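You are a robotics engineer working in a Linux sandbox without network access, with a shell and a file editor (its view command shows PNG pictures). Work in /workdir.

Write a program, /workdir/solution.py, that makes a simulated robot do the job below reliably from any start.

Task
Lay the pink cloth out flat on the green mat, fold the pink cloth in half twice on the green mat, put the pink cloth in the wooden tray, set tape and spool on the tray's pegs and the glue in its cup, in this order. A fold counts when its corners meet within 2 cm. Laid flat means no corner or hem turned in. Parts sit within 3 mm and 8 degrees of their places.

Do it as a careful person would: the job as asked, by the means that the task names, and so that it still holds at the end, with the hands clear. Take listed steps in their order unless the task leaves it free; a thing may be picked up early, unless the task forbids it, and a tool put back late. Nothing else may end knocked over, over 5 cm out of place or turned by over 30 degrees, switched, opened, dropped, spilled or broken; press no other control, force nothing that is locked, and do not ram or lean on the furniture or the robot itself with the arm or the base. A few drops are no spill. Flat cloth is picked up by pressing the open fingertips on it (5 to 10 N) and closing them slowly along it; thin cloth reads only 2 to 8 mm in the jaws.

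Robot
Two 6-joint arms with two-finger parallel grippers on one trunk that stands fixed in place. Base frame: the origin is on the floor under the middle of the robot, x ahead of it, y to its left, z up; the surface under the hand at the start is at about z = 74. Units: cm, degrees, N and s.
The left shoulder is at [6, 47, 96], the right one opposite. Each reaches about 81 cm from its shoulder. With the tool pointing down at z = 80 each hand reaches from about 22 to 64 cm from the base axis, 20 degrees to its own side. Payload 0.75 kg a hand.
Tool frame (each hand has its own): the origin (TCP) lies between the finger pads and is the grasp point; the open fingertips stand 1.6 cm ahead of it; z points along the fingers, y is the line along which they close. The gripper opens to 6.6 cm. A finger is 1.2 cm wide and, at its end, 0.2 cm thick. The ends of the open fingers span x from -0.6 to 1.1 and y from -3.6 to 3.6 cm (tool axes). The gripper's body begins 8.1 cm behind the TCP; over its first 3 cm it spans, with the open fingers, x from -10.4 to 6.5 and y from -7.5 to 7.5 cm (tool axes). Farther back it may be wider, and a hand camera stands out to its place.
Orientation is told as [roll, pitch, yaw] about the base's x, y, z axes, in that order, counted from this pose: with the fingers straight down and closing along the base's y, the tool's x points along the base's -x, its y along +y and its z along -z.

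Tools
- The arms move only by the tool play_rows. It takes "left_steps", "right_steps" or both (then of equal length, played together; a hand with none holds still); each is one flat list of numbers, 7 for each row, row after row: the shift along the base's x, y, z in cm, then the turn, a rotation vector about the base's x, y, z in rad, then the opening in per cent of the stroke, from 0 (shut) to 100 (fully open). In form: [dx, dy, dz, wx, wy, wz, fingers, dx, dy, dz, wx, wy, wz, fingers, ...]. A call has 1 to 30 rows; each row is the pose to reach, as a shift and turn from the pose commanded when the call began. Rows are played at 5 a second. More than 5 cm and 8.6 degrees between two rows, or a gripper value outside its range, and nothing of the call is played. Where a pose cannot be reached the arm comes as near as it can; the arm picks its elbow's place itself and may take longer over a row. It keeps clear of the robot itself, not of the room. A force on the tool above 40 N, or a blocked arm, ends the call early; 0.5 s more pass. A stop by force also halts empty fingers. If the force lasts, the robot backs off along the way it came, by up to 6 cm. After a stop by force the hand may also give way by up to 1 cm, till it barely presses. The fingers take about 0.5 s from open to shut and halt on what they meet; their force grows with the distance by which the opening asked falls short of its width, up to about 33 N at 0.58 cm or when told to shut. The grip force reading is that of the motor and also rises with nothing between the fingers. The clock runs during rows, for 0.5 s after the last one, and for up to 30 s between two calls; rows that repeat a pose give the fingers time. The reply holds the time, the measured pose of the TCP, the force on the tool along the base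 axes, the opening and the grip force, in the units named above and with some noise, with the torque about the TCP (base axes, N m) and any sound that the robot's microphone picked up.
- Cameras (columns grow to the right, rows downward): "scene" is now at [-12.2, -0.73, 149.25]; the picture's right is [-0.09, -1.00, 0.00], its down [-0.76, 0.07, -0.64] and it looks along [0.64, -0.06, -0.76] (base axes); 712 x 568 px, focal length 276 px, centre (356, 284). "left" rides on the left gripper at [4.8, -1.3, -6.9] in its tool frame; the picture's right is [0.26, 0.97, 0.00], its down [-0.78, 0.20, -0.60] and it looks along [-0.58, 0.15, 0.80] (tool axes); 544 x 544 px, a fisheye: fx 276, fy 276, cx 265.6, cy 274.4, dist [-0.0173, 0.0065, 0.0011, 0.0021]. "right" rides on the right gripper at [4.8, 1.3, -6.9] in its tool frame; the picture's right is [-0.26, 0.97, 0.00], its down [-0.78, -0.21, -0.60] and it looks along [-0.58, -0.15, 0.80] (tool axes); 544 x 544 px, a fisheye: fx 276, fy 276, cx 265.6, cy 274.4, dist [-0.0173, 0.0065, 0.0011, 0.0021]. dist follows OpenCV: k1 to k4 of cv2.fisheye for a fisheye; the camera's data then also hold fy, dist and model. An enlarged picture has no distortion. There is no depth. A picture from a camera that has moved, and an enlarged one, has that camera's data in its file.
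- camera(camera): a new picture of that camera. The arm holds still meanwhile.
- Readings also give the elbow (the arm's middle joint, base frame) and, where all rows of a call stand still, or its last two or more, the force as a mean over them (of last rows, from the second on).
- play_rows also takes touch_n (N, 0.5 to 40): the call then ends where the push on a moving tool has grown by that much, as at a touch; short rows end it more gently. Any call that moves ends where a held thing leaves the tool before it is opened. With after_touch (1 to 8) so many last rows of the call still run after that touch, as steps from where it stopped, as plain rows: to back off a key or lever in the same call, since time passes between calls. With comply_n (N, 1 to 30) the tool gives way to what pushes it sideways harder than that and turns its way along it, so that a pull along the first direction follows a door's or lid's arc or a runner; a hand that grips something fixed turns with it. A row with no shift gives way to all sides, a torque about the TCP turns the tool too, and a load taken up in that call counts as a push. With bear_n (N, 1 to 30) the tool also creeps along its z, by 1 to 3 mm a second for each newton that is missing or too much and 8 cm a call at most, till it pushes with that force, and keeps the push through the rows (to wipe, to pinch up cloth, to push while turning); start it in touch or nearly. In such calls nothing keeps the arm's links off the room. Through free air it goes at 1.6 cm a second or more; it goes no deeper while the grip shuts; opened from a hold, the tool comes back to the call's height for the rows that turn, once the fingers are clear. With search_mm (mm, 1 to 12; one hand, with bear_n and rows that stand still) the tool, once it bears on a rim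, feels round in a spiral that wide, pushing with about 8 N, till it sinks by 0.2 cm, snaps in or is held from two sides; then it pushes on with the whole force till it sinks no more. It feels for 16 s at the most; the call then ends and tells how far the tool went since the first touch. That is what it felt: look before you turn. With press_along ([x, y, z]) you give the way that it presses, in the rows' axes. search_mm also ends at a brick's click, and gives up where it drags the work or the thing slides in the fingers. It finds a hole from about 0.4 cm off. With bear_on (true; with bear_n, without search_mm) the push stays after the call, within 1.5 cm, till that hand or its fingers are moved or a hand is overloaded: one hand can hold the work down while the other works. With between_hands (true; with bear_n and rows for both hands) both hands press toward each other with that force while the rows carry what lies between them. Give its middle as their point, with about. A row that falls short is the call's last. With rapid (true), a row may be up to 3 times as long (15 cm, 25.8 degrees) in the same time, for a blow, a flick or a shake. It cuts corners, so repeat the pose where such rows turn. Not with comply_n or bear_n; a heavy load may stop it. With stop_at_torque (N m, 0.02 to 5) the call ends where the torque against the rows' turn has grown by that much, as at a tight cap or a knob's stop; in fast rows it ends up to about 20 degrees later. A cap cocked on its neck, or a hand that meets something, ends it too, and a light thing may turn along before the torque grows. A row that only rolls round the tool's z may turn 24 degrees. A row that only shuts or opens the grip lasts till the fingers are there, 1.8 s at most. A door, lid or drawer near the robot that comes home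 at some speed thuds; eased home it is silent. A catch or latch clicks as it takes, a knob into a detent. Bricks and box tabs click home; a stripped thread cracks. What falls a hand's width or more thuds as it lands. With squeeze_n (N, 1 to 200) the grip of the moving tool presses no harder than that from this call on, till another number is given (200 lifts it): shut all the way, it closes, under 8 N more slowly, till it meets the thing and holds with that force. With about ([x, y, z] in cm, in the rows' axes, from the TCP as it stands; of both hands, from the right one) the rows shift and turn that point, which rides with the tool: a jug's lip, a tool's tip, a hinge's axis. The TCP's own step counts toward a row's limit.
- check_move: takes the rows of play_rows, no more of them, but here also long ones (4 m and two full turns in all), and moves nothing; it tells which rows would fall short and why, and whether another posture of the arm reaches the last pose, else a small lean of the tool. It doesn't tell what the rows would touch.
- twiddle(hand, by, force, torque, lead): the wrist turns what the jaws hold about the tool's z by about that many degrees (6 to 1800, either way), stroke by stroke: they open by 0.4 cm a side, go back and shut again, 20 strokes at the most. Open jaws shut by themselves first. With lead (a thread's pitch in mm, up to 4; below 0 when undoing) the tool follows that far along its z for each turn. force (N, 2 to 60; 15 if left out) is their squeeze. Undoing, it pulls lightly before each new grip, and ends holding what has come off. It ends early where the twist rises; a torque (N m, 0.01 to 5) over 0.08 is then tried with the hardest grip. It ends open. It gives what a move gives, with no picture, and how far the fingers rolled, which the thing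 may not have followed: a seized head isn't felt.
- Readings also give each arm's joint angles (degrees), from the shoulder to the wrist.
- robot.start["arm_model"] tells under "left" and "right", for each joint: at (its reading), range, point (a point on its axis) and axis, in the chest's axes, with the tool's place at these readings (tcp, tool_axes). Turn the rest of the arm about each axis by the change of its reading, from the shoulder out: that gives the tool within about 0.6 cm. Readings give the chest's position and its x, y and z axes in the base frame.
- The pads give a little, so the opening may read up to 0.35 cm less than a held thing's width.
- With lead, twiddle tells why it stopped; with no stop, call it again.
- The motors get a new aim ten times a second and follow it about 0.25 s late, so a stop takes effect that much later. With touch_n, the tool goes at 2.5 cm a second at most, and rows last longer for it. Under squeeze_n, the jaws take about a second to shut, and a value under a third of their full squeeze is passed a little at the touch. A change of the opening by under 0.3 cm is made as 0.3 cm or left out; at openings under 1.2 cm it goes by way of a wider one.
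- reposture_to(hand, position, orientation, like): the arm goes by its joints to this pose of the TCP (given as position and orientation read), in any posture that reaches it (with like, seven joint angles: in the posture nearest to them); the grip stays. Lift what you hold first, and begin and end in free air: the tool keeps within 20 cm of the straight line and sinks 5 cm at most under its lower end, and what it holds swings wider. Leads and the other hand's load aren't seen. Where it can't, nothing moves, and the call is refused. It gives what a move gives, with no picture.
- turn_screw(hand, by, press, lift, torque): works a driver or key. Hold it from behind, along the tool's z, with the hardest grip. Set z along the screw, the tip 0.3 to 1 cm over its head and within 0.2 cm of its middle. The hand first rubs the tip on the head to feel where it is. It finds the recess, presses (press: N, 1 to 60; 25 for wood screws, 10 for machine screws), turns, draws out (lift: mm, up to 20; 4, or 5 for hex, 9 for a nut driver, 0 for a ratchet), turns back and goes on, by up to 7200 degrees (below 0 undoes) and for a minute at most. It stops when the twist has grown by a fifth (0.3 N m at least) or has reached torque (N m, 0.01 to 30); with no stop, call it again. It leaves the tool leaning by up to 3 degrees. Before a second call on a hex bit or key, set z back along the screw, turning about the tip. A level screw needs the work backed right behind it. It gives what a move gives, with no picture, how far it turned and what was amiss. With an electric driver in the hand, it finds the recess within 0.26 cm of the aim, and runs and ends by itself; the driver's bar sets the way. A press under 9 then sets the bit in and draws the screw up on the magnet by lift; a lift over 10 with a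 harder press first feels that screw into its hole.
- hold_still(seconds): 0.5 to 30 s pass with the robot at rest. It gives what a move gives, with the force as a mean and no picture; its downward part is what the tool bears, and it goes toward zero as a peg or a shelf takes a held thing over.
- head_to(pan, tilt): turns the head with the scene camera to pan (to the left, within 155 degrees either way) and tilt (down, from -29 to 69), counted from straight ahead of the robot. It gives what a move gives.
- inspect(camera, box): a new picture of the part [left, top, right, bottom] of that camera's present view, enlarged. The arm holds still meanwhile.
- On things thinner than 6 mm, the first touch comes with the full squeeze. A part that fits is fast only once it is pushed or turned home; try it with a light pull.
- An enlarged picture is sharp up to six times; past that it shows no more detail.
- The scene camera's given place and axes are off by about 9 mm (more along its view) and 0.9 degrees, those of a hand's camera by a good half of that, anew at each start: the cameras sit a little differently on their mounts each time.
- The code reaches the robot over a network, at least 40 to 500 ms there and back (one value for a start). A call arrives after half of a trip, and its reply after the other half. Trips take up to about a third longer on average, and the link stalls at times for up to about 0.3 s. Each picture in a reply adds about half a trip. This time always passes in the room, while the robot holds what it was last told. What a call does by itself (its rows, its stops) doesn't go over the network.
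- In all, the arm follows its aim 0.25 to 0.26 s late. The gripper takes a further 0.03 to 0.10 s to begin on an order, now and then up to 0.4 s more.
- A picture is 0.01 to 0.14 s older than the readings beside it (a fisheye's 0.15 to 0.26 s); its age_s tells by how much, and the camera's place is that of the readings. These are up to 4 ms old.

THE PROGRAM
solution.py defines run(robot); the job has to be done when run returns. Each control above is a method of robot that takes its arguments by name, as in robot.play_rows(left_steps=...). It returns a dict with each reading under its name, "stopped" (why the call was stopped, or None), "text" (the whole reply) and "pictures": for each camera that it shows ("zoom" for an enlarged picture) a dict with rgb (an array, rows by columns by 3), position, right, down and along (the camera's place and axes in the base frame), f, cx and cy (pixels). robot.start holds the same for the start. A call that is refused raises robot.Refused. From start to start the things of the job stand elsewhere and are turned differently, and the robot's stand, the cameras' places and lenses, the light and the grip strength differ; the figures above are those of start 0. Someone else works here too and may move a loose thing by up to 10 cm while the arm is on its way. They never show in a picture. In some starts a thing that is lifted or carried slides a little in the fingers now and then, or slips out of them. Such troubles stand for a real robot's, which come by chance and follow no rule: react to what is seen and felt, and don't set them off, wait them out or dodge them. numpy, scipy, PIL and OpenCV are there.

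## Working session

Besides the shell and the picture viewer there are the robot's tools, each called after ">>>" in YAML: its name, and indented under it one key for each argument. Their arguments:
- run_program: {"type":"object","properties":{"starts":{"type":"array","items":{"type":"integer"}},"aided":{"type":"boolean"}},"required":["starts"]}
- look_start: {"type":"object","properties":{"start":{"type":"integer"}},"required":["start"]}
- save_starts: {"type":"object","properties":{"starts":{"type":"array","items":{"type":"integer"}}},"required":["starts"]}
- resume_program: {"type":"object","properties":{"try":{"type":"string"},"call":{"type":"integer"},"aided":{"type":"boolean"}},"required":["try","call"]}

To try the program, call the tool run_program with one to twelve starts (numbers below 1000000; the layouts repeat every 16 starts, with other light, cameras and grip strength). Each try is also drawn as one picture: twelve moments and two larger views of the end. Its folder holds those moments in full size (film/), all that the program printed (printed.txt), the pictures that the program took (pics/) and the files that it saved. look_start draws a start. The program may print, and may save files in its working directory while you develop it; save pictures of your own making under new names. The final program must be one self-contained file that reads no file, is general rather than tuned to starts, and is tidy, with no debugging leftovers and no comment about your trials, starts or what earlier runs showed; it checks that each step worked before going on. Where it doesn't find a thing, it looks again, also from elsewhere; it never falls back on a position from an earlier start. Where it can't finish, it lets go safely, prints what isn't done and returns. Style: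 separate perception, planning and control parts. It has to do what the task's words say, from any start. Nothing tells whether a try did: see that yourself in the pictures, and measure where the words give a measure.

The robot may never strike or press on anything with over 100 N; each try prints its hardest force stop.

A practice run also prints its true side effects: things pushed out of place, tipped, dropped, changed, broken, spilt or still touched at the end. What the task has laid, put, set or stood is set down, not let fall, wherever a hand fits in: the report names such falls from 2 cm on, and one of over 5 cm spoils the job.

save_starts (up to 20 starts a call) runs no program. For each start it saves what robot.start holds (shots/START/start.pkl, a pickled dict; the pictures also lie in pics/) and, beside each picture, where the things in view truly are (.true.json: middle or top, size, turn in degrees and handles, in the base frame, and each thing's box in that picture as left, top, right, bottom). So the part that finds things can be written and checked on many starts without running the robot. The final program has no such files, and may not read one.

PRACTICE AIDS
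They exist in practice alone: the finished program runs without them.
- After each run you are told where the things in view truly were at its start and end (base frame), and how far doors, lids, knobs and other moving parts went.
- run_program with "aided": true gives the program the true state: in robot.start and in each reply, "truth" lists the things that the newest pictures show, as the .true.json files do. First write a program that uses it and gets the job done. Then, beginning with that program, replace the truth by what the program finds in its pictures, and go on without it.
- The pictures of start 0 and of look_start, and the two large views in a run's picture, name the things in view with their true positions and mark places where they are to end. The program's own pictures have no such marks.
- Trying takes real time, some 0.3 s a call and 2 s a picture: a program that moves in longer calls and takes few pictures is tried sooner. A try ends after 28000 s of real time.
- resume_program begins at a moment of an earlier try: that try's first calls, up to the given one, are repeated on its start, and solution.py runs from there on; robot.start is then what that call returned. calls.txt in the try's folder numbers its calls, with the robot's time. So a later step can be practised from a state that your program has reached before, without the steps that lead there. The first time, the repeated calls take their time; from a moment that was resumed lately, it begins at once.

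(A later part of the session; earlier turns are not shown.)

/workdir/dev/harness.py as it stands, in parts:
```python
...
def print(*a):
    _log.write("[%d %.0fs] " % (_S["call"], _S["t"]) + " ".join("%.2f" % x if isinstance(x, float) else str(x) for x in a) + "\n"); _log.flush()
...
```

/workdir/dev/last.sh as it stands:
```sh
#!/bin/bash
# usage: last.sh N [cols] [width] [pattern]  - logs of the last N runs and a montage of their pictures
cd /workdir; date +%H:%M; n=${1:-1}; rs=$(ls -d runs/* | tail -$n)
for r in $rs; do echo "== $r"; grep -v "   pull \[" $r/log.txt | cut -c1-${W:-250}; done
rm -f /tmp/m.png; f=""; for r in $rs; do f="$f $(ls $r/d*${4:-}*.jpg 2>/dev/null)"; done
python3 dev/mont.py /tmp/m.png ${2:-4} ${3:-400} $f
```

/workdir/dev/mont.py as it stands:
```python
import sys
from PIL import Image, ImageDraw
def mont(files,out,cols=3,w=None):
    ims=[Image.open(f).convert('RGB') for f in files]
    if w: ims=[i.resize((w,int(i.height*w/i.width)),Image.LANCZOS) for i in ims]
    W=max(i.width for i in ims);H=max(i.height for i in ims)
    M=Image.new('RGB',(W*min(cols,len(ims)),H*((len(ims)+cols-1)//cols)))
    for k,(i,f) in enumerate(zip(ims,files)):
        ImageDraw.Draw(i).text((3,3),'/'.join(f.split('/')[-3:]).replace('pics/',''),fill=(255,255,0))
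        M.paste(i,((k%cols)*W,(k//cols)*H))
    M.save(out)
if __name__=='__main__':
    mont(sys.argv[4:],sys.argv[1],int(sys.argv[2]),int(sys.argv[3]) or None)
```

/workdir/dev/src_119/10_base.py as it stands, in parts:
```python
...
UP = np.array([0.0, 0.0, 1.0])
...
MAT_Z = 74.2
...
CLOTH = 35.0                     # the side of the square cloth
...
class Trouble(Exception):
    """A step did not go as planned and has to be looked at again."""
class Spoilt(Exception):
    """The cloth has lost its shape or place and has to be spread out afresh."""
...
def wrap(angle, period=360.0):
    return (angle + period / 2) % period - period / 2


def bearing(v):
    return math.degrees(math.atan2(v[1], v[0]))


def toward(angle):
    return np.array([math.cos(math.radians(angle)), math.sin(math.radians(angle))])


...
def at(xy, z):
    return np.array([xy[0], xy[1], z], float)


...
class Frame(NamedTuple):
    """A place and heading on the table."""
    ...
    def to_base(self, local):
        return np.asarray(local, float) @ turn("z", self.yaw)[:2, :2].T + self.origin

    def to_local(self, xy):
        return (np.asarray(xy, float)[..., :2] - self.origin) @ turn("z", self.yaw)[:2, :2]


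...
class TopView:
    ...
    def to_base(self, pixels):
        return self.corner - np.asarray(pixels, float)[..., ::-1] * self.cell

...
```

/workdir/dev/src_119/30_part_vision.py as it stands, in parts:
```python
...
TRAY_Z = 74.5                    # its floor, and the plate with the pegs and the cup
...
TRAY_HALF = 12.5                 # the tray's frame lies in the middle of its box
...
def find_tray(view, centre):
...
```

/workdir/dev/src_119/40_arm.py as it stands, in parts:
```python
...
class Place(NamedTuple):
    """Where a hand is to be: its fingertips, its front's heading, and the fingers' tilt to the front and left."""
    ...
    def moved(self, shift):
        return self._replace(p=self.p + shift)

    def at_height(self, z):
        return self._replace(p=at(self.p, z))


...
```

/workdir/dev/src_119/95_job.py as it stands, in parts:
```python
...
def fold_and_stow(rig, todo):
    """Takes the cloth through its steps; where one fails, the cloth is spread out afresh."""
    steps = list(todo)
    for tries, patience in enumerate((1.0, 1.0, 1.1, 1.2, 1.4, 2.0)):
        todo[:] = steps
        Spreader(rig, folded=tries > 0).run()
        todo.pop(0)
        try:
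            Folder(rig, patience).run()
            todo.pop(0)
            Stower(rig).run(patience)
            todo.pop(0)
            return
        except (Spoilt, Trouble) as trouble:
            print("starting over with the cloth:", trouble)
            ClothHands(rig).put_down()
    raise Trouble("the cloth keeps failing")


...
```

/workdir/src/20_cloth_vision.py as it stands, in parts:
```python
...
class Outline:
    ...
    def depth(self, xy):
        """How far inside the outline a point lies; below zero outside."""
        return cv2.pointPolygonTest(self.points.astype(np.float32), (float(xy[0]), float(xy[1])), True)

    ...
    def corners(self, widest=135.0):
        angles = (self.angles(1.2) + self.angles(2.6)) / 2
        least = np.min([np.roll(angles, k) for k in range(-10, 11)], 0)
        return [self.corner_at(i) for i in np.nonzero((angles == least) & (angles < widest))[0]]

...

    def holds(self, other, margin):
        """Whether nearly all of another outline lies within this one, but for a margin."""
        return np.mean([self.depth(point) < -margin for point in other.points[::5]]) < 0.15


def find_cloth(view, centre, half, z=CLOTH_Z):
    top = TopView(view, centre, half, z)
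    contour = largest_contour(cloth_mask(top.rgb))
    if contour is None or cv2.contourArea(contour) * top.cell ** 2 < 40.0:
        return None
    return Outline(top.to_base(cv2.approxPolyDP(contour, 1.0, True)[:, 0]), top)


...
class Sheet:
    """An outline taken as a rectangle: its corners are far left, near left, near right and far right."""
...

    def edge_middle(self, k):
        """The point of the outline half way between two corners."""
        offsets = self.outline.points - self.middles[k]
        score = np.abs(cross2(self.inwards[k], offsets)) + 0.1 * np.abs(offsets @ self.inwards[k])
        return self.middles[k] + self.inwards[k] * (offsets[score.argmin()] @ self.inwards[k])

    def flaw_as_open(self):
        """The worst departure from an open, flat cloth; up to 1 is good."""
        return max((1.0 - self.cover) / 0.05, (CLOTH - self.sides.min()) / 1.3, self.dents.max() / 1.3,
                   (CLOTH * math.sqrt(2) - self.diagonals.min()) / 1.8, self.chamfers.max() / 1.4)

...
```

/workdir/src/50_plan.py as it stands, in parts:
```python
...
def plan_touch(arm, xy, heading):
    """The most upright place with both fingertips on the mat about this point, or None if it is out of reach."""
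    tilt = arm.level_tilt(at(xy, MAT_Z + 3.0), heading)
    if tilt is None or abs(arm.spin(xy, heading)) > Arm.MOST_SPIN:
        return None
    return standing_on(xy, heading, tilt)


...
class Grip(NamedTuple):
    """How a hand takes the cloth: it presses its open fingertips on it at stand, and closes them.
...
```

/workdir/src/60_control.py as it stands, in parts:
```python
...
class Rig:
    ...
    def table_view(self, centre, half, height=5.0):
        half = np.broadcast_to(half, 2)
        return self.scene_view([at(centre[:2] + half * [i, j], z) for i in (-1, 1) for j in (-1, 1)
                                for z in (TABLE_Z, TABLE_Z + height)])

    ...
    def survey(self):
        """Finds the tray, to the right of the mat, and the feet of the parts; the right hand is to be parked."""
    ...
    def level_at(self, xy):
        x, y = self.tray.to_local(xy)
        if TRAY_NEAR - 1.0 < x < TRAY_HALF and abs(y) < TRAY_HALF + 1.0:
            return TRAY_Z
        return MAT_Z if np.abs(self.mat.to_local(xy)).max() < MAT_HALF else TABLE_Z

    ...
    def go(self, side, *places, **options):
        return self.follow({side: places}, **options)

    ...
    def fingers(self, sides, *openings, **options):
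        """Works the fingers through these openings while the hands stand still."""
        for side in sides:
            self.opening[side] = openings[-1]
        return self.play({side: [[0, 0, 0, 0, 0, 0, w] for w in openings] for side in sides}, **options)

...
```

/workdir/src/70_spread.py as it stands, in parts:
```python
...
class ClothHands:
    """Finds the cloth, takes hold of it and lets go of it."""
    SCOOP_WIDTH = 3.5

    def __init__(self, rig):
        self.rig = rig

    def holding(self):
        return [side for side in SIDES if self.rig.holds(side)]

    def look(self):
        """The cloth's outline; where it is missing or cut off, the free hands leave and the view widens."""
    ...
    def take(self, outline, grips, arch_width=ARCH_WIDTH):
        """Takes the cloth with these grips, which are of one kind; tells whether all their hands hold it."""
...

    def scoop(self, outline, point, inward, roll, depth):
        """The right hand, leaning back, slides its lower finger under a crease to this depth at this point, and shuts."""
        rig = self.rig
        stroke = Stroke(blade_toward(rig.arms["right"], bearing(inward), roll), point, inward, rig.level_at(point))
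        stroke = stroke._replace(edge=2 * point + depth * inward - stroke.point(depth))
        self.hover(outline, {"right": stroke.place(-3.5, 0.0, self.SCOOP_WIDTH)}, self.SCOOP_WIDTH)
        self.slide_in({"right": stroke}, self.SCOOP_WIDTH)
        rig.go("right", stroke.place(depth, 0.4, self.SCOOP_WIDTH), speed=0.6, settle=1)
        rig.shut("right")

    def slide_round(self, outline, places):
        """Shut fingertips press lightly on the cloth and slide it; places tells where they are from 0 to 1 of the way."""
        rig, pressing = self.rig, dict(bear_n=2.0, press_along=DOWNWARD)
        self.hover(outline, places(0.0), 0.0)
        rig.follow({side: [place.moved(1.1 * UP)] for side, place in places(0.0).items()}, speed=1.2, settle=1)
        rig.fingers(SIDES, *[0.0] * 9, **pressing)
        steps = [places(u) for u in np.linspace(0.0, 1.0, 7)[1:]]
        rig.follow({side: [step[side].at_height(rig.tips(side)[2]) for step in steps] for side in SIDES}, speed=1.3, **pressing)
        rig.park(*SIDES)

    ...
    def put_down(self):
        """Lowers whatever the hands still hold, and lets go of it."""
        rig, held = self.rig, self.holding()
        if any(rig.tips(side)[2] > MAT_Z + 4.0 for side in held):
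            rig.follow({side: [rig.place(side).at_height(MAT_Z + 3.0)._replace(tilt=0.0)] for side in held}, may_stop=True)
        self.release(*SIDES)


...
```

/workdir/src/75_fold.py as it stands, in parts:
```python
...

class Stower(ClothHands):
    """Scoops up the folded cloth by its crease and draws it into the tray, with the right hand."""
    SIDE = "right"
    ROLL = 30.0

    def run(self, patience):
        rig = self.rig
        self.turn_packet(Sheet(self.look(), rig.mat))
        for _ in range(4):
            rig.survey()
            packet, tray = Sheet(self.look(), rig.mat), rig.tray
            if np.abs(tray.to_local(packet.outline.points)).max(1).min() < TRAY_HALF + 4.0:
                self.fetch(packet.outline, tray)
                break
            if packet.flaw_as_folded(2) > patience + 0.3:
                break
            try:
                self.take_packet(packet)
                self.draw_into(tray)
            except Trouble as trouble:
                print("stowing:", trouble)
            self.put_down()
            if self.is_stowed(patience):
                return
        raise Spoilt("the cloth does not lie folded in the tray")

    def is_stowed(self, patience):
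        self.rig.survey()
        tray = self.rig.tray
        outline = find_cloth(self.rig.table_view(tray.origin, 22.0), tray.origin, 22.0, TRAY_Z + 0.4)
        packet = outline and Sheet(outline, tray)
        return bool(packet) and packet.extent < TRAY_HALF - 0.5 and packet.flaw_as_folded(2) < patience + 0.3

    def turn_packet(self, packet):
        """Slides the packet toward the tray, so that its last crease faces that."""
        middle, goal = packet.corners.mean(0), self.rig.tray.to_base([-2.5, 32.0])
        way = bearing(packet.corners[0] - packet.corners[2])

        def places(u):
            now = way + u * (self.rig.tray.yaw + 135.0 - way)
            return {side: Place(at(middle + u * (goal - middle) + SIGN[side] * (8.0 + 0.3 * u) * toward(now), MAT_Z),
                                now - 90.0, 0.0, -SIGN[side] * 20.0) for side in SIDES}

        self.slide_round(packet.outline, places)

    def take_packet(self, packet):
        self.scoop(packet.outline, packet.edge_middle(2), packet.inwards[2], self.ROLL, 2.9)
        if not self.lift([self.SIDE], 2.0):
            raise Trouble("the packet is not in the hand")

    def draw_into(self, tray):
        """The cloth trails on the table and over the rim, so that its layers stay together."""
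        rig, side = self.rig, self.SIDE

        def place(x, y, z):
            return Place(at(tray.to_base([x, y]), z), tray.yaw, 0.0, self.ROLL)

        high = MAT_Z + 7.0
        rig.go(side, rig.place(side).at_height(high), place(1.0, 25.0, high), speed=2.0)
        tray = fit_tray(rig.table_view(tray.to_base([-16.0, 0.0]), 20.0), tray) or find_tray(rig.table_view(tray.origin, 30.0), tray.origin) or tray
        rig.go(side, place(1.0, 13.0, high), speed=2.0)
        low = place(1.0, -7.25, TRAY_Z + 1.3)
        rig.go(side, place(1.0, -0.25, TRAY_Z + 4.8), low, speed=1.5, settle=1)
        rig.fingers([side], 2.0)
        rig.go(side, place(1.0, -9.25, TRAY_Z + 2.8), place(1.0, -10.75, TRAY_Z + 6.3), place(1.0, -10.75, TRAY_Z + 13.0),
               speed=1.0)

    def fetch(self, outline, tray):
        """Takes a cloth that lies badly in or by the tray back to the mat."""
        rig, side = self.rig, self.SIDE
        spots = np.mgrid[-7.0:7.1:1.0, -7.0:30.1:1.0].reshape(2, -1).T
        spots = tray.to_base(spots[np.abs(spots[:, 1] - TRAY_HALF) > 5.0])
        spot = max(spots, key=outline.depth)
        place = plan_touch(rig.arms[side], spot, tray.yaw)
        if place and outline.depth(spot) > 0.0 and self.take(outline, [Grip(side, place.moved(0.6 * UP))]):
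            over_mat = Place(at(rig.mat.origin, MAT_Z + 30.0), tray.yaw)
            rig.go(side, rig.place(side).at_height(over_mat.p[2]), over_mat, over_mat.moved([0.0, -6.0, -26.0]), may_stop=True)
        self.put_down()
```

```bash
cd /workdir; dev/last.sh 2 6 330 '[nprwe]' | grep -v "TIGHT\|vary\|SURVEY"; python3 dev/mont.py /tmp/m.png 3 600 $(for r in $(ls -d runs/* | tail -2); do ls $r/d*{took,arc,over,low,done}.jpg 2>/dev/null; ls $r/d*scene.jpg | tail -1; done)
```

```text
06:27
== runs/139_start13
[1 378s] 119 exp_corner(S) 06:23:41
[3 378s]   look d001_scene.jpg cover 0.24 [[52.4, 4.8, 74.3], [50.9, 5.0, 74.6], [51.9, 5.4, 74.4], [51.4, 5.4, 74.3]] 0.27
[4 378s]   SNAP start d002_start.jpg gap 1.5 [[0.8, -0.4, -0.1], [-0.8, -0.2, 0.2], [0.2, 0.2, 0.1], [-0.2, 0.2, -0.1]] 1.38 [ 32.87 -43.1  102.9 ]
[9 392s]   take [('right', 'P', array([36.38, -9.83]), 43, 0, 0.0)] -> True [1.38, 0.22]
[10 392s]   SNAP took d003_took.jpg gap 1.9 [[0.4, 0.2, -0.1], [-1.2, -0.4, 0.2], [0.5, -0.2, 0.1], [-0.5, 0.5, -0.1]] 0.22 [36.59 -9.97 76.45]
[12 395s]   SNAP arc d004_arc.jpg gap 1.9 [[0.3, 0.4, -0.1], [-0.3, -1.4, 0.2], [0.7, 0.1, 0.1], [-0.5, -0.1, -0.1]] 0.23 [ 45.63 -19.1   79.51]
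[14 400s]   SNAP over d005_over.jpg gap 2.4 [[0.5, 0.6, -0.2], [-0.6, -1.2, 1.0], [0.7, -0.1, 0.0], [-0.4, 0.1, -0.0]] 0.23 [ 58.4  -43.6   78.41]
[16 403s]   SNAP low d006_low.jpg gap 2.6 [[0.6, 0.2, -0.2], [-2.0, -0.2, 0.2], [0.2, -0.5, 0.0], [-0.2, 0.4, -0.0]] 0.22 [ 44.82 -48.56  76.92]
[21 410s]   SNAP done d007_done.jpg gap 2.6 [[0.6, 0.2, -0.2], [-2.0, -0.2, 0.2], [0.2, -0.5, 0.0], [-0.2, 0.4, -0.0]] 6.15 [ 32.85 -43.26 102.45]
[23 410s]   look d008_scene.jpg cover 0.21 [[60.2, -35.9, 74.6], [57.6, -36.3, 74.9], [59.9, -36.6, 74.8], [59.4, -35.7, 74.7]] 0.23
[23 410s]   folded? 2 flaw 1.99 rough 0.10 cover 0.205 sides [14.35 16.19 15.82 17.99] diag [24.08 21.35] dents [0.3  0.72 0.03 0.15] cham [0.8  0.7  0.22 0.29] ext 11.0 mid [ 52.21 -43.59] TRUE gap 2.6 far-near L [ 2.6  0.4 -0.3] R [-0.5  0.9 -0.1] 
[23 410s] STOWED True
[23 410s] 06:25:15
[23 410s] real time 191
== runs/140_start13
[1 378s] 119 exp_corner(S, 3.7, far=True) 06:25:43
[3 378s]   look d001_scene.jpg cover 0.24 [[52.4, 4.8, 74.3], [50.9, 5.0, 74.6], [51.9, 5.4, 74.4], [51.4, 5.4, 74.3]] 0.27
[4 378s]   SNAP start d002_start.jpg gap 1.5 [[0.8, -0.4, -0.1], [-0.8, -0.2, 0.2], [0.2, 0.2, 0.1], [-0.2, 0.2, -0.1]] 1.38 [ 32.87 -43.1  102.9 ]
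[9 397s]   take [('right', 'P', array([37.04, -9.16]), 43, 0, 0.0)] -> True [1.38, 0.25]
[10 397s]   SNAP took d003_took.jpg gap 1.7 [[0.4, 0.1, -0.1], [-1.2, -0.4, 0.2], [0.5, -0.2, 0.1], [-0.5, 0.4, -0.1]] 0.25 [37.29 -9.31 76.38]
[12 399s]   SNAP arc d004_arc.jpg gap 1.6 [[0.3, 0.4, -0.1], [-0.3, -1.2, 0.2], [0.6, 0.2, 0.1], [-0.6, -0.2, -0.1]] 0.23 [ 45.56 -19.01  79.6 ]
[14 404s]   SNAP over d005_over.jpg gap 2.3 [[0.4, 0.2, -0.7], [-0.7, -1.3, 0.8], [0.7, 0.0, 0.2], [-0.4, -0.1, -0.2]] 0.23 [ 47.47 -43.62  79.14]
[16 407s]   SNAP low d006_low.jpg gap 2.2 [[-0.4, 0.4, -0.1], [0.4, -1.7, 0.2], [0.4, 0.3, 0.1], [-0.5, -0.3, -0.1]] 0.22 [ 58.3  -48.56  75.93]
[21 417s]   SNAP done d007_done.jpg gap 2.2 [[-0.3, 0.4, -0.1], [0.3, -1.7, 0.2], [0.4, 0.3, 0.1], [-0.5, -0.3, -0.1]] 6.24 [ 32.92 -43.51 102.82]
[23 417s]   look d008_scene.jpg cover 0.24 [[43.1, -34.5, 74.6], [43.7, -36.6, 74.9], [43.8, -34.6, 74.8], [42.9, -35.2, 74.6]] 0.24
[23 417s]   folded? 2 flaw 2.83 rough 0.06 cover 0.243 sides [18.08 19.93 16.08 15.47] diag [24.69 24.24] dents [0.06 0.28 0.43 0.41] cham [ 0.34  0.79  1.44 -0.58] ext 11.0 mid [ 52.72 -42.63] TRUE gap 2.2 far-near L [-0.6  2.1 -0.3] R [-0.9 -0.6 -0
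[23 417s] STOWED True
[23 417s] 06:27:25
[23 417s] real time 103
```

View /tmp/m.png

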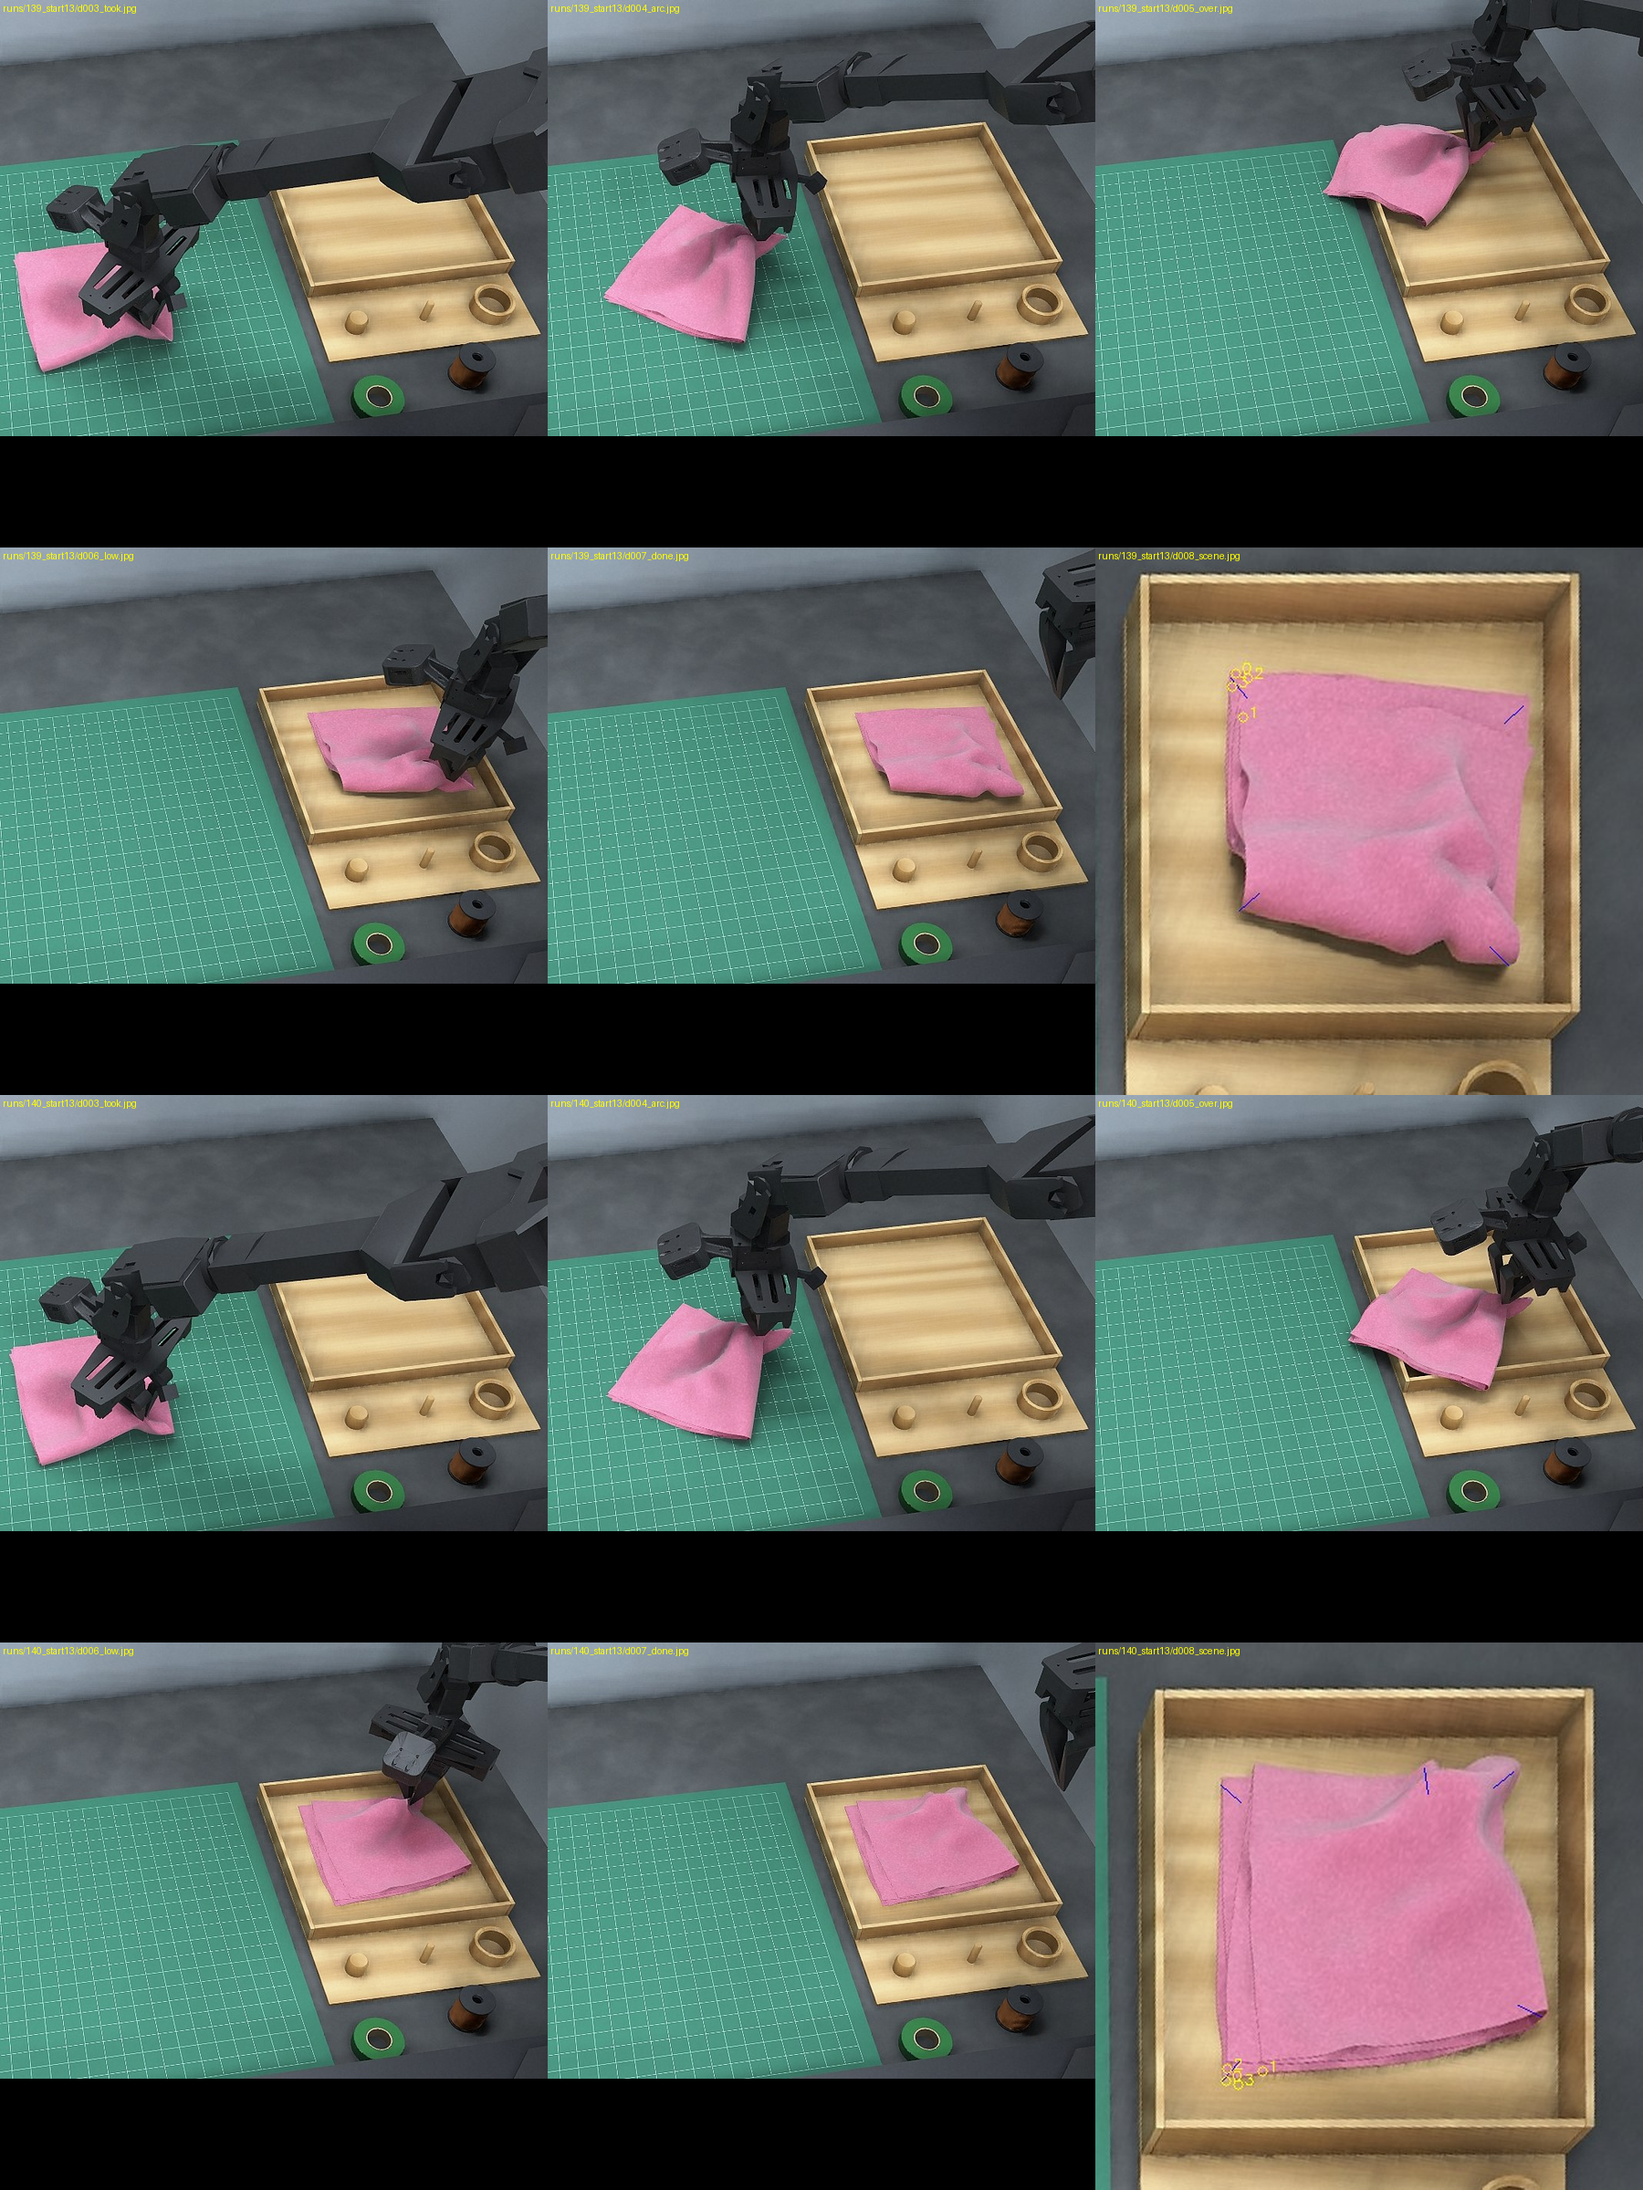

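```bash
cd /workdir; python3 - <<'E'
p='src/75_fold.py'; s=open(p).read()
a=s.index("class Stower(ClothHands):")
s=s[:a]+'''class Stower(ClothHands):
    """Pinches the packet's closed corner, which ties its layers together, and draws it into the tray."""
    SIDE = "right"
    DEPTH = 3.7                  # from the corner to the pinch
    HIGH = 4.6
    # In the tray's frame: x, y, height and heading. The bend swings the trailing packet square to the tray.
    WAY_IN = ((-3.0, 12.0, HIGH, 95.0), (-4.0, -2.0, HIGH, 92.0), (-2.0, -5.5, HIGH, 100.0), (4.0, -6.4, 3.6, 125.0),
              (6.8, -6.5, 1.8, 135.0))

    def run(self):
        rig = self.rig
        way = rig.mat.yaw + 45.0                 # from the closed corner to the packet's middle
        for _ in range(5):
            rig.survey()
            outline = self.look()
            if not outline.is_packet():
                break
            if self.is_stowed():
                return
            try:
                self.take_packet(Sheet(outline, Frame(outline.middle, way - 45.0)))
                try:
                    self.draw_in()
                finally:
                    way = rig.aim[self.SIDE].heading
            except Trouble as trouble:
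                print("stowing:", trouble)
            self.put_down()
        self.fetch(self.look())
        raise Spoilt("the cloth does not lie folded in the tray")

    def is_stowed(self):
        tray = self.rig.tray
        outline = find_cloth(self.rig.table_view(tray.origin, 22.0), tray.origin, 22.0, TRAY_Z + 0.4)
        return bool(outline) and outline.is_packet() and np.abs(tray.to_local(outline.points)).max() < TRAY_HALF - 0.3

    def take_packet(self, packet):
        rig, corner = self.rig, packet.corners[2]
        way = bearing(packet.corners.mean(0) - corner)
        stand = plan_touch(rig.arms[self.SIDE], corner + self.DEPTH * toward(way), way)
        if stand is None or abs(np.abs(rig.tray.to_local(stand.p)).max() - TRAY_HALF) < 3.6:
            raise Trouble("the packet's corner is not free")
        if not self.take(packet.outline, [Grip(self.SIDE, stand.at_height(rig.level_at(stand.p)))]):
            raise Trouble("the packet is not in the hand")

    def draw_in(self):
        """The hand always moves away from the packet, which trails on the table and over the rim."""
        rig, side, start = self.rig, self.SIDE, self.rig.place(self.SIDE)
        middle, (_, y) = start.p[:2] + 8.5 * toward(start.heading), rig.tray.to_local(start.p)
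        if y > TRAY_HALF + 10.0:
            turning = wrap(100.0 - start.heading)
            rig.go(side, *[Place(at(middle - (9.2 + 7.0 * u) * toward(start.heading + u * turning), MAT_Z + self.HIGH),
                                 start.heading + 0.8 * u * turning) for u in (0.3, 0.65, 1.0)], speed=1.5)
            rig.tray = find_tray(rig.table_view(rig.tray.origin, 30.0), rig.tray.origin) or rig.tray
        steps = [step for step in self.WAY_IN[:-1] if step[1] < y - 3.0] + [self.WAY_IN[-1]]
        rig.go(side, *[Place(at(rig.tray.to_base(step[:2]), MAT_Z + step[2]), rig.tray.yaw + step[3]) for step in steps],
               speed=1.4, settle=1)
        rig.fingers([side], 4.5)
        rig.go(side, rig.place(side).moved(7.0 * UP), speed=1.5)

    def fetch(self, outline):
        """Takes a cloth that lies badly in or by the tray back to the mat."""
        rig, side, tray = self.rig, self.SIDE, self.rig.tray
        if np.abs(tray.to_local(outline.points)).max(1).min() > TRAY_HALF + 4.0:
            return
        spots = np.mgrid[-7.0:7.1:1.0, -7.0:30.1:1.0].reshape(2, -1).T
        spots = tray.to_base(spots[np.abs(spots[:, 1] - TRAY_HALF) > 5.0])
        spot = max(spots, key=outline.depth)
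        place = plan_touch(rig.arms[side], spot, tray.yaw)
        if place and outline.depth(spot) > 0.0 and self.take(outline, [Grip(side, place.moved(0.6 * UP))]):
            over_mat = Place(at(rig.mat.origin, MAT_Z + 30.0), tray.yaw)
            rig.go(side, rig.place(side).at_height(over_mat.p[2]), over_mat, over_mat.moved([0.0, -6.0, -26.0]), may_stop=True)
        self.put_down()
'''
open(p,'w').write(s)
p='src/70_spread.py'; s=open(p).read()
a=s.index("    def scoop(self"); b=s.index("    def slide_round(self")
s=s[:a]+s[b:]
s=s.replace("    SCOOP_WIDTH = 3.5\n","")
open(p,'w').write(s)
p='src/20_cloth_vision.py'; s=open(p).read()
s=s.replace('''    def holds(self, other, margin):''','''    def is_packet(self):
        """Whether it has about the area and the size of the cloth folded twice."""
        radius = cv2.minEnclosingCircle(self.points.astype(np.float32))[1]
        return 0.18 < self.area / CLOTH ** 2 < 0.29 and radius < 0.4 * CLOTH

    def holds(self, other, margin):''')
a=s.index("    def edge_middle"); b=s.index("    def flaw_as_open")
s=s[:a]+s[b:]
open(p,'w').write(s)
p='src/95_job.py'; s=open(p).read()
s=s.replace("Stower(rig).run(patience)","Stower(rig).run()")
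open(p,'w').write(s)
E
python3 dev/brief.py runs/119_start*
```

```text
== runs/119_start10 001:0.33 
  [21 28s] HEAP <STOP r6 (left hand): changed by as much as w> <STOP r5 (left hand): passed its limit at 40 > <spreading: r5 (left hand): passed its limit > 003:0.33 
  [35 60s] HEAP <STOP r6 (left hand): changed by as much as w> <STOP r6 (left hand): passed its limit at 40 > <spreading: r6 (left hand): passed its limit > 005:0.31 
  [49 93s] HEAP Lb+ trail 007:0.34 Rb+ find_end 009:0.64 <STOP r5 (right hand): changed by as much as > <STOP r4 (right hand): passed its limit at 40> <spreading: r4 (right hand): passed its limit> 011:0.67 FLAT=14.48F(0.0) 
  [92 217s] END LpRp+ 012:0.63 FLAT=9.87F(6.7) 
  [104 255s] END LbRb+ 015:0.97 FLAT=1.60F(33.2) 
  [127 316s] END <STOP r7 (left hand): changed by as much as w> <STOP r6 (left hand): passed its limit at 40 > <spreading: r6 (left hand): passed its limit > 018:0.97 FLAT=1.16F(33.8) 
  [140 351s] END <STOP r9 (left hand): changed by as much as w> LbRb+ 021:0.95 FLAT=1.73F(33.1) 
  [163 410s] END LbRb+ 024:1.00 FLAT=0.41T(35.0) 025:1.00 
  [186 467s] fold_once <STOP r9 (left hand): changed by as much as w> LbRb+ flip 028:0.54 031:0.50 F1=0.90(1.6) rot 032:0.50 F1=0.46(1.8) <STOP r7 (left hand): changed by as much as w> Lb+ crease 034:0.49 <STOP r6 (right hand): changed by as much as > flip 036:0.26 038:0.26 F2=0.91(2.5) 039:0.26 F2=0.82(2.5) 
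  [254 608s] take_packet draw_into 041:0.27 F2=1.69(3.1) <STOWED True> end 644s
== runs/119_start11 001:0.30 
  [21 31s] HEAP Lb+ trail 003:0.31 Rb+ find_end 005:0.64 006:0.65 FLAT=15.78F(14.5) 
  [54 133s] END <STOP r6 (left hand): changed by as much as w> LbRb+ 009:0.92 FLAT=2.85F(31.3) 
  [77 198s] END LbRb+ 012:0.92 FLAT=1.99F(32.2) 
  [100 267s] END LbRb+ 015:0.78 FLAT=9.92F(18.0) 
  [122 333s] END LbRb+ 018:0.99 FLAT=0.49T(34.6) 019:0.99 
  [145 398s] fold_once LbRb+ flip 022:0.54 025:0.50 F1=0.31(1.0) rot 026:0.50 F1=0.46(1.0) Lb+ crease 028:0.49 <STOP r6 (right hand): changed by as much as > flip 030:0.24 032:0.24 F2=1.02(4.0) <starting over (not really) the cloth does no> 033:0.24 F2=0.97(4.0) 
  [212 552s] take_packet draw_into 035:0.32 <STOWED False> 036:0.27 037:0.32 fetch Rp+ <gave up cloth Spoilt('the cloth does not lie> end 625s
== runs/119_start12 001:0.26 
  [21 27s] HEAP Lb-[0.0,6.6] 003:0.24 Lb+ trail 005:0.26 006:0.28 Rb+ trail 008:0.45 <STOP r6 (left hand): passed its limit at 40 > <spreading: r6 (left hand): passed its limit > 010:0.46 
  [81 184s] HEAP <STOP r8 (left hand): changed by as much as w> <STOP r3 (left hand): passed its limit at 40 > <spreading: r3 (left hand): passed its limit > 012:0.46 
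  [94 213s] HEAP <STOP r9 (left hand): changed by as much as w> <STOP r5 (left hand): passed its limit at 43 > <spreading: r5 (left hand): passed its limit > 014:0.46 
  [107 248s] HEAP <STOP r6 (left hand): passed its limit at 40 > <spreading: r6 (left hand): passed its limit > 016:0.46 
  [120 279s] HEAP Lb+ trail 018:0.40 Rb+ find_end 020:0.35 Lb+ 022:0.40 Rb-[0.19,0.0] 024:0.39 Rb+ <spreading: the hands hold the cloth too clos> 026:0.43 
  [197 497s] HEAP Lb+ trail 028:0.33 Rb+ find_end 030:0.46 Lb+ 032:0.35 Rp-[0.15,0.0] 033:0.37 Rp+ <spreading: the hands hold the cloth too clos> 034:0.29 <gave up cloth SystemError('time')> end 670s
== runs/119_start13 001:0.28 
  [21 25s] HEAP Lb+ trail 003:0.40 Rb-[0.17,0.0] 005:0.39 Rb+ find_end 007:0.51 Rb+ 009:0.78 010:0.76 FLAT=6.84F(19.7) 
  [84 190s] END <STOP r8 (left hand): changed by as much as w> LbRb+ 013:0.98 FLAT=0.49T(33.9) 014:0.98 
  [108 247s] fold_once LbRb+ flip 017:0.54 020:0.49 F1=0.50(0.9) rot 021:0.49 F1=0.43(0.9) <STOP r7 (left hand): changed by as much as w> Lb+ crease 023:0.48 <STOP r5 (right hand): changed by as much as > <folding: the crease is not in the hand> 025:0.49 F1=0.44(1.3) Lb+ crease 027:0.48 <STOP r5 (right hand): changed by as much as > <STOP r6 (right hand): passed its limit at 40> <folding: r6 (right hand): passed its limit a> 029:0.49 F1=0.45(1.4) <STOP r6 (left hand): changed by as much as w> Lb+ crease 031:0.48 <folding: the crease is not in the hand> 033:0.48 F1=0.52(1.8) rot 034:0.49 F1=0.39(1.3) <STOP r8 (left hand): changed by as much as w> Lb+ crease 036:0.49 <folding: the crease is not in the hand> <starting over (not really) the cloth could n> 038:0.48 
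  [239 518s] HEAP Lb+ trail 040:0.29 041:0.31 <STOP r6 (left hand): changed by as much as w> Lb+ trail 043:0.33 Rb+ find_end 045:0.43 Lb-[0.0,0.16] 047:0.43 Lp+ 048:0.53 Lb+ <spreading: the cloth has slipped out> 050:0.19 <gave up cloth SystemError('time')> end 748s
== runs/119_start14 001:0.31 
  [21 28s] HEAP Lb-[0.0,6.55] 003:0.31 Lb+ trail 005:0.35 Rb+ find_end 007:0.41 <STOP r8 (left hand): changed by as much as w> <STOP r5 (left hand): passed its limit at 40 > <spreading: r5 (left hand): passed its limit > 009:0.46 
  [79 182s] HEAP Rb+ trail 011:0.38 Lb+ find_end 013:0.46 Rb+ 015:0.53 016:0.53 
  [127 315s] END LbRb+ 019:0.71 FLAT=8.12F(19.7) 
  [150 380s] END LbRb-[0.0,0.0] <spreading: a corner is not in the hand> 022:0.70 FLAT=8.13F(16.5) 
  [166 417s] END LpRp-[0.22,0.0] <spreading: a corner is not in the hand> 023:0.64 FLAT=8.39F(17.9) 
  [174 442s] END LpRp+ 024:0.59 
  [186 482s] HEAP Lb+ trail 026:0.33 Rb+ find_end 028:0.44 <STOP r8 (left hand): changed by as much as w> Lb+ 030:0.75 031:0.75 FLAT=5.56F(21.2) 
  [235 613s] END LbRb+ 034:0.99 FLAT=0.65T(33.8) 035:0.99 
  [258 669s] fold_once <STOP r7 (left hand): changed by as much as w> LbRb+ flip 038:0.55 041:0.50 F1=0.77(2.2) rot 042:0.50 F1=0.60(2.4) Lb+ crease 044:0.49 <STOP r5 (right hand): changed by as much as > flip 046:0.24 048:0.26 F2=2.25(15.9) <starting over (not really) the cloth does no> 049:0.26 F2=2.23(15.9) 
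  [326 811s] take_packet draw_into 051:0.32 <STOWED False> 052:0.23 053:0.32 fetch Rp+ <gave up cloth Spoilt('the cloth does not lie> end 881s
== runs/119_start15 001:0.25 
  [21 31s] HEAP Lb+ trail 003:0.32 Rb+ find_end 005:0.46 <STOP r9 (left hand): changed by as much as w> Lb+ 007:0.31 <spreading: the hand found no hold> 008:0.34 
  [72 173s] HEAP Lb+ trail 010:0.36 Rb+ find_end 012:0.51 Rb+ 014:0.38 Rb+ 016:0.41 <STOP r9 (right hand): changed by as much as > Rb+ 018:0.60 019:0.60 FLAT=9.83F(17.2) 
  [154 416s] END <STOP r7 (left hand): changed by as much as w> LbRb+ 022:0.91 FLAT=1.99F(31.3) 
  [178 480s] END LbRb+ 025:0.97 FLAT=1.31F(31.3) 
  [200 539s] END LbRb+ 028:0.98 FLAT=1.35F(32.3) 
  [222 604s] END LbRb+ 031:0.99 FLAT=1.09T(33.0) 032:0.99 
  [245 663s] fold_once LbRb+ flip 035:0.49 038:0.49 F1=1.02(1.9) <starting over (not really) the cloth does no> 039:0.49 <gave up cloth SystemError('time')> end 730s
== runs/119_start4 001:0.30 
  [21 24s] HEAP Lb+ trail 003:0.39 Rb+ find_end 005:0.53 Rb+ 007:0.73 008:0.75 FLAT=6.16F(19.3) 
  [70 149s] END LbRb+ 011:0.99 FLAT=0.55T(34.8) 012:0.99 
  [93 208s] fold_once LbRb+ flip 015:0.53 018:0.51 F1=0.75(1.7) rot 019:0.50 F1=0.40(1.7) Lb-[0.0,0.0] <folding: a corner is not in the hand> 021:0.50 F1=0.27(1.7) rot 022:0.49 F1=0.27(1.8) Lb+ crease 024:0.49 <STOP r9 (right hand): changed by as much as > flip 026:0.22 028:0.25 F2=0.92(3.1) 029:0.25 F2=0.94(3.1) 
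  [182 384s] take_packet draw_into 031:0.34 <STOWED False> 032:0.29 033:0.34 fetch Rp+ <gave up cloth Spoilt('the cloth does not lie> 
  [214 447s] PARTS insT insT <STOP r6 (right hand): changed by as much as > <STOP r3 (right hand): it sank and bears agai> insT end 536s
== runs/119_start5 001:0.31 
  [21 29s] HEAP Lb-[0.0,6.59] 003:0.31 Lb+ trail 005:0.29 Rb+ find_end 007:0.35 Lb+ 009:0.78 010:0.82 FLAT=5.10F(20.5) 
  [86 212s] END LbRb+ 013:0.98 FLAT=1.65F(31.7) 
  [108 269s] END <STOP r7 (left hand): changed by as much as w> LbRb+ 016:0.99 FLAT=0.66T(32.3) 
  [131 332s] END <STOP r8 (left hand): the arm was blocked (ha> <spreading: r8 (left hand): the arm was block> 019:0.95 FLAT=2.10F(32.8) 
  [144 365s] END <STOP r8 (left hand): the arm was blocked (ha> <spreading: r8 (left hand): the arm was block> 022:0.91 FLAT=4.57F(29.1) 
  [157 398s] END <STOP r5 (right hand): changed by as much as > <STOP r8 (left hand): the arm was blocked (ha> <spreading: r8 (left hand): the arm was block> 025:0.89 FLAT=4.42F(28.5) 
  [171 432s] END LbRb+ 028:0.91 FLAT=2.87F(31.1) 
  [194 501s] END LbRb+ <spreading: the cloth has slipped out> <STOP r11 (left hand): passed its limit at 45> 031:0.27 
  [211 547s] HEAP Lb+ trail 033:0.39 <STOP r9 (right hand): changed by as much as > Rb-[0.22,0.0] 035:0.39 Rb+ find_end 037:0.45 Lb+ 039:0.29 Lb+ 041:0.23 <spreading: the hand found no hold> 042:0.27 <gave up cloth SystemError('time')> end 768s
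== runs/119_start6 001:0.28 
  [21 29s] HEAP Lb-[0.0,6.6] 003:0.27 Lb+ trail 005:0.49 Rb-[0.16,0.0] 007:0.48 Rb+ find_end 009:0.44 Lb+ 011:0.30 Rb+ <spreading: the hands hold the cloth too clos> 013:0.40 
  [115 289s] HEAP <STOP r6 (right hand): changed by as much as > Rb+ trail 015:0.53 Lb+ find_end 017:0.47 Lb+ 019:0.30 Lb+ 021:0.44 Rb+ 023:0.63 024:0.64 FLAT=12.02F(17.1) 
  [197 530s] END <STOP r8 (right hand): changed by as much as > LbRb+ 027:0.98 FLAT=0.62T(34.5) 028:0.98 
  [221 593s] fold_once <STOP r7 (left hand): changed by as much as w> LbRb+ flip 031:0.55 034:0.50 F1=0.18(1.4) rot 035:0.50 F1=0.41(1.5) Lb+ crease 037:0.48 <STOP r7 (right hand): changed by as much as > <STOP r1 (right hand): the held thing left th> <folding: the crease is not in the hand> 039:0.48 F1=0.82(1.7) Lb+ crease 041:0.47 <STOP r5 (right hand): changed by as much as > <STOP r6 (right hand): passed its limit at 40> <folding: r6 (right hand): passed its limit a> 043:0.49 F1=0.89(3.1) <starting over (not really) the cloth is out > 044:0.49 <gave up cloth SystemError('time')> end 766s
== runs/119_start7 001:0.22 
  [21 28s] HEAP Lb+ trail 003:0.36 Rb+ find_end 005:0.42 Rb+ 007:0.51 008:0.53 
  [70 156s] END LbRb+ 011:0.76 FLAT=6.51F(21.8) 
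  [93 230s] END LbRb-[0.26,0.0] <spreading: a corner is not in the hand> 014:0.75 FLAT=5.55F(22.2) 
  [109 270s] END LbRb+ 017:0.87 FLAT=3.78F(25.2) 
  [132 330s] HEAP Rb+ trail 019:0.36 <STOP r7 (left hand): changed by as much as w> Lb+ find_end 021:0.58 022:0.61 FLAT=16.25F(0.0) 
  [165 419s] END LbRb-[0.0,0.18] <spreading: a corner is not in the hand> 025:0.59 
  [181 455s] HEAP Rb+ trail 027:0.41 Lb-[0.0,1.25] 029:0.40 Lb+ find_end 031:0.40 Rb+ 033:0.33 <spreading: the hand found no hold> 034:0.37 <gave up cloth SystemError('time')> end 627s
== runs/119_start8 001:0.31 
  [21 26s] HEAP <STOP r6 (left hand): changed by as much as w> Lb+ trail 003:0.35 Rb+ find_end 005:0.46 Rb+ 007:0.86 008:0.89 FLAT=4.78F(23.5) 
  [70 162s] END LbRb+ 011:0.98 FLAT=0.69T(33.7) 012:0.98 
  [93 216s] fold_once LbRb+ flip 015:0.53 018:0.49 F1=0.49(0.8) rot 019:0.49 F1=0.34(0.7) Lb+ crease 021:0.49 <STOP r6 (right hand): changed by as much as > <folding: the crease is not in the hand> 023:0.49 F1=0.40(1.0) <STOP r6 (left hand): changed by as much as w> Lb+ crease 025:0.48 <STOP r3 (right hand): changed by as much as > flip 027:0.25 029:0.25 F2=1.27(1.4) <starting over (not really) the cloth does no> 030:0.25 F2=1.26(1.4) 
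  [184 396s] take_packet draw_into 032:0.26 F2=2.21(3.5) <STOWED True> 
  [203 430s] PARTS insT <STOP r5 (right hand): changed by as much as > <STOP r3 (right hand): it sank and bears agai> insT <STOP r6 (right hand): changed by as much as > <STOP r3 (right hand): it sank and bears agai> insT end 535s
== runs/119_start9 001:0.30 
  [21 27s] HEAP Lb+ trail 003:0.37 Rb+ find_end 005:0.43 Lb+ 007:0.35 Lb+ 009:0.34 Lb+ 011:0.62 012:0.66 FLAT=7.58F(15.5) 
  [102 253s] END LbRb+ 015:0.95 FLAT=1.54F(30.3) 
  [125 313s] END <STOP r4 (right hand): changed by as much as > LbRb+ 018:0.96 FLAT=1.94F(31.5) 
  [148 370s] END LbRb+ 021:0.97 FLAT=1.73F(31.3) 
  [170 435s] END LbRb+ 024:0.96 FLAT=1.79F(30.7) 
  [192 496s] END <SHORT left [32.45 12.17 76.38] [30.77 10.22 > LbRb+ 027:0.95 FLAT=2.04F(31.4) 
  [214 563s] END <STOP r4 (left hand): changed by as much as w> LbRb+ 030:0.99 FLAT=1.06T(32.9) <gave up cloth SystemError('time')> end 625s
```

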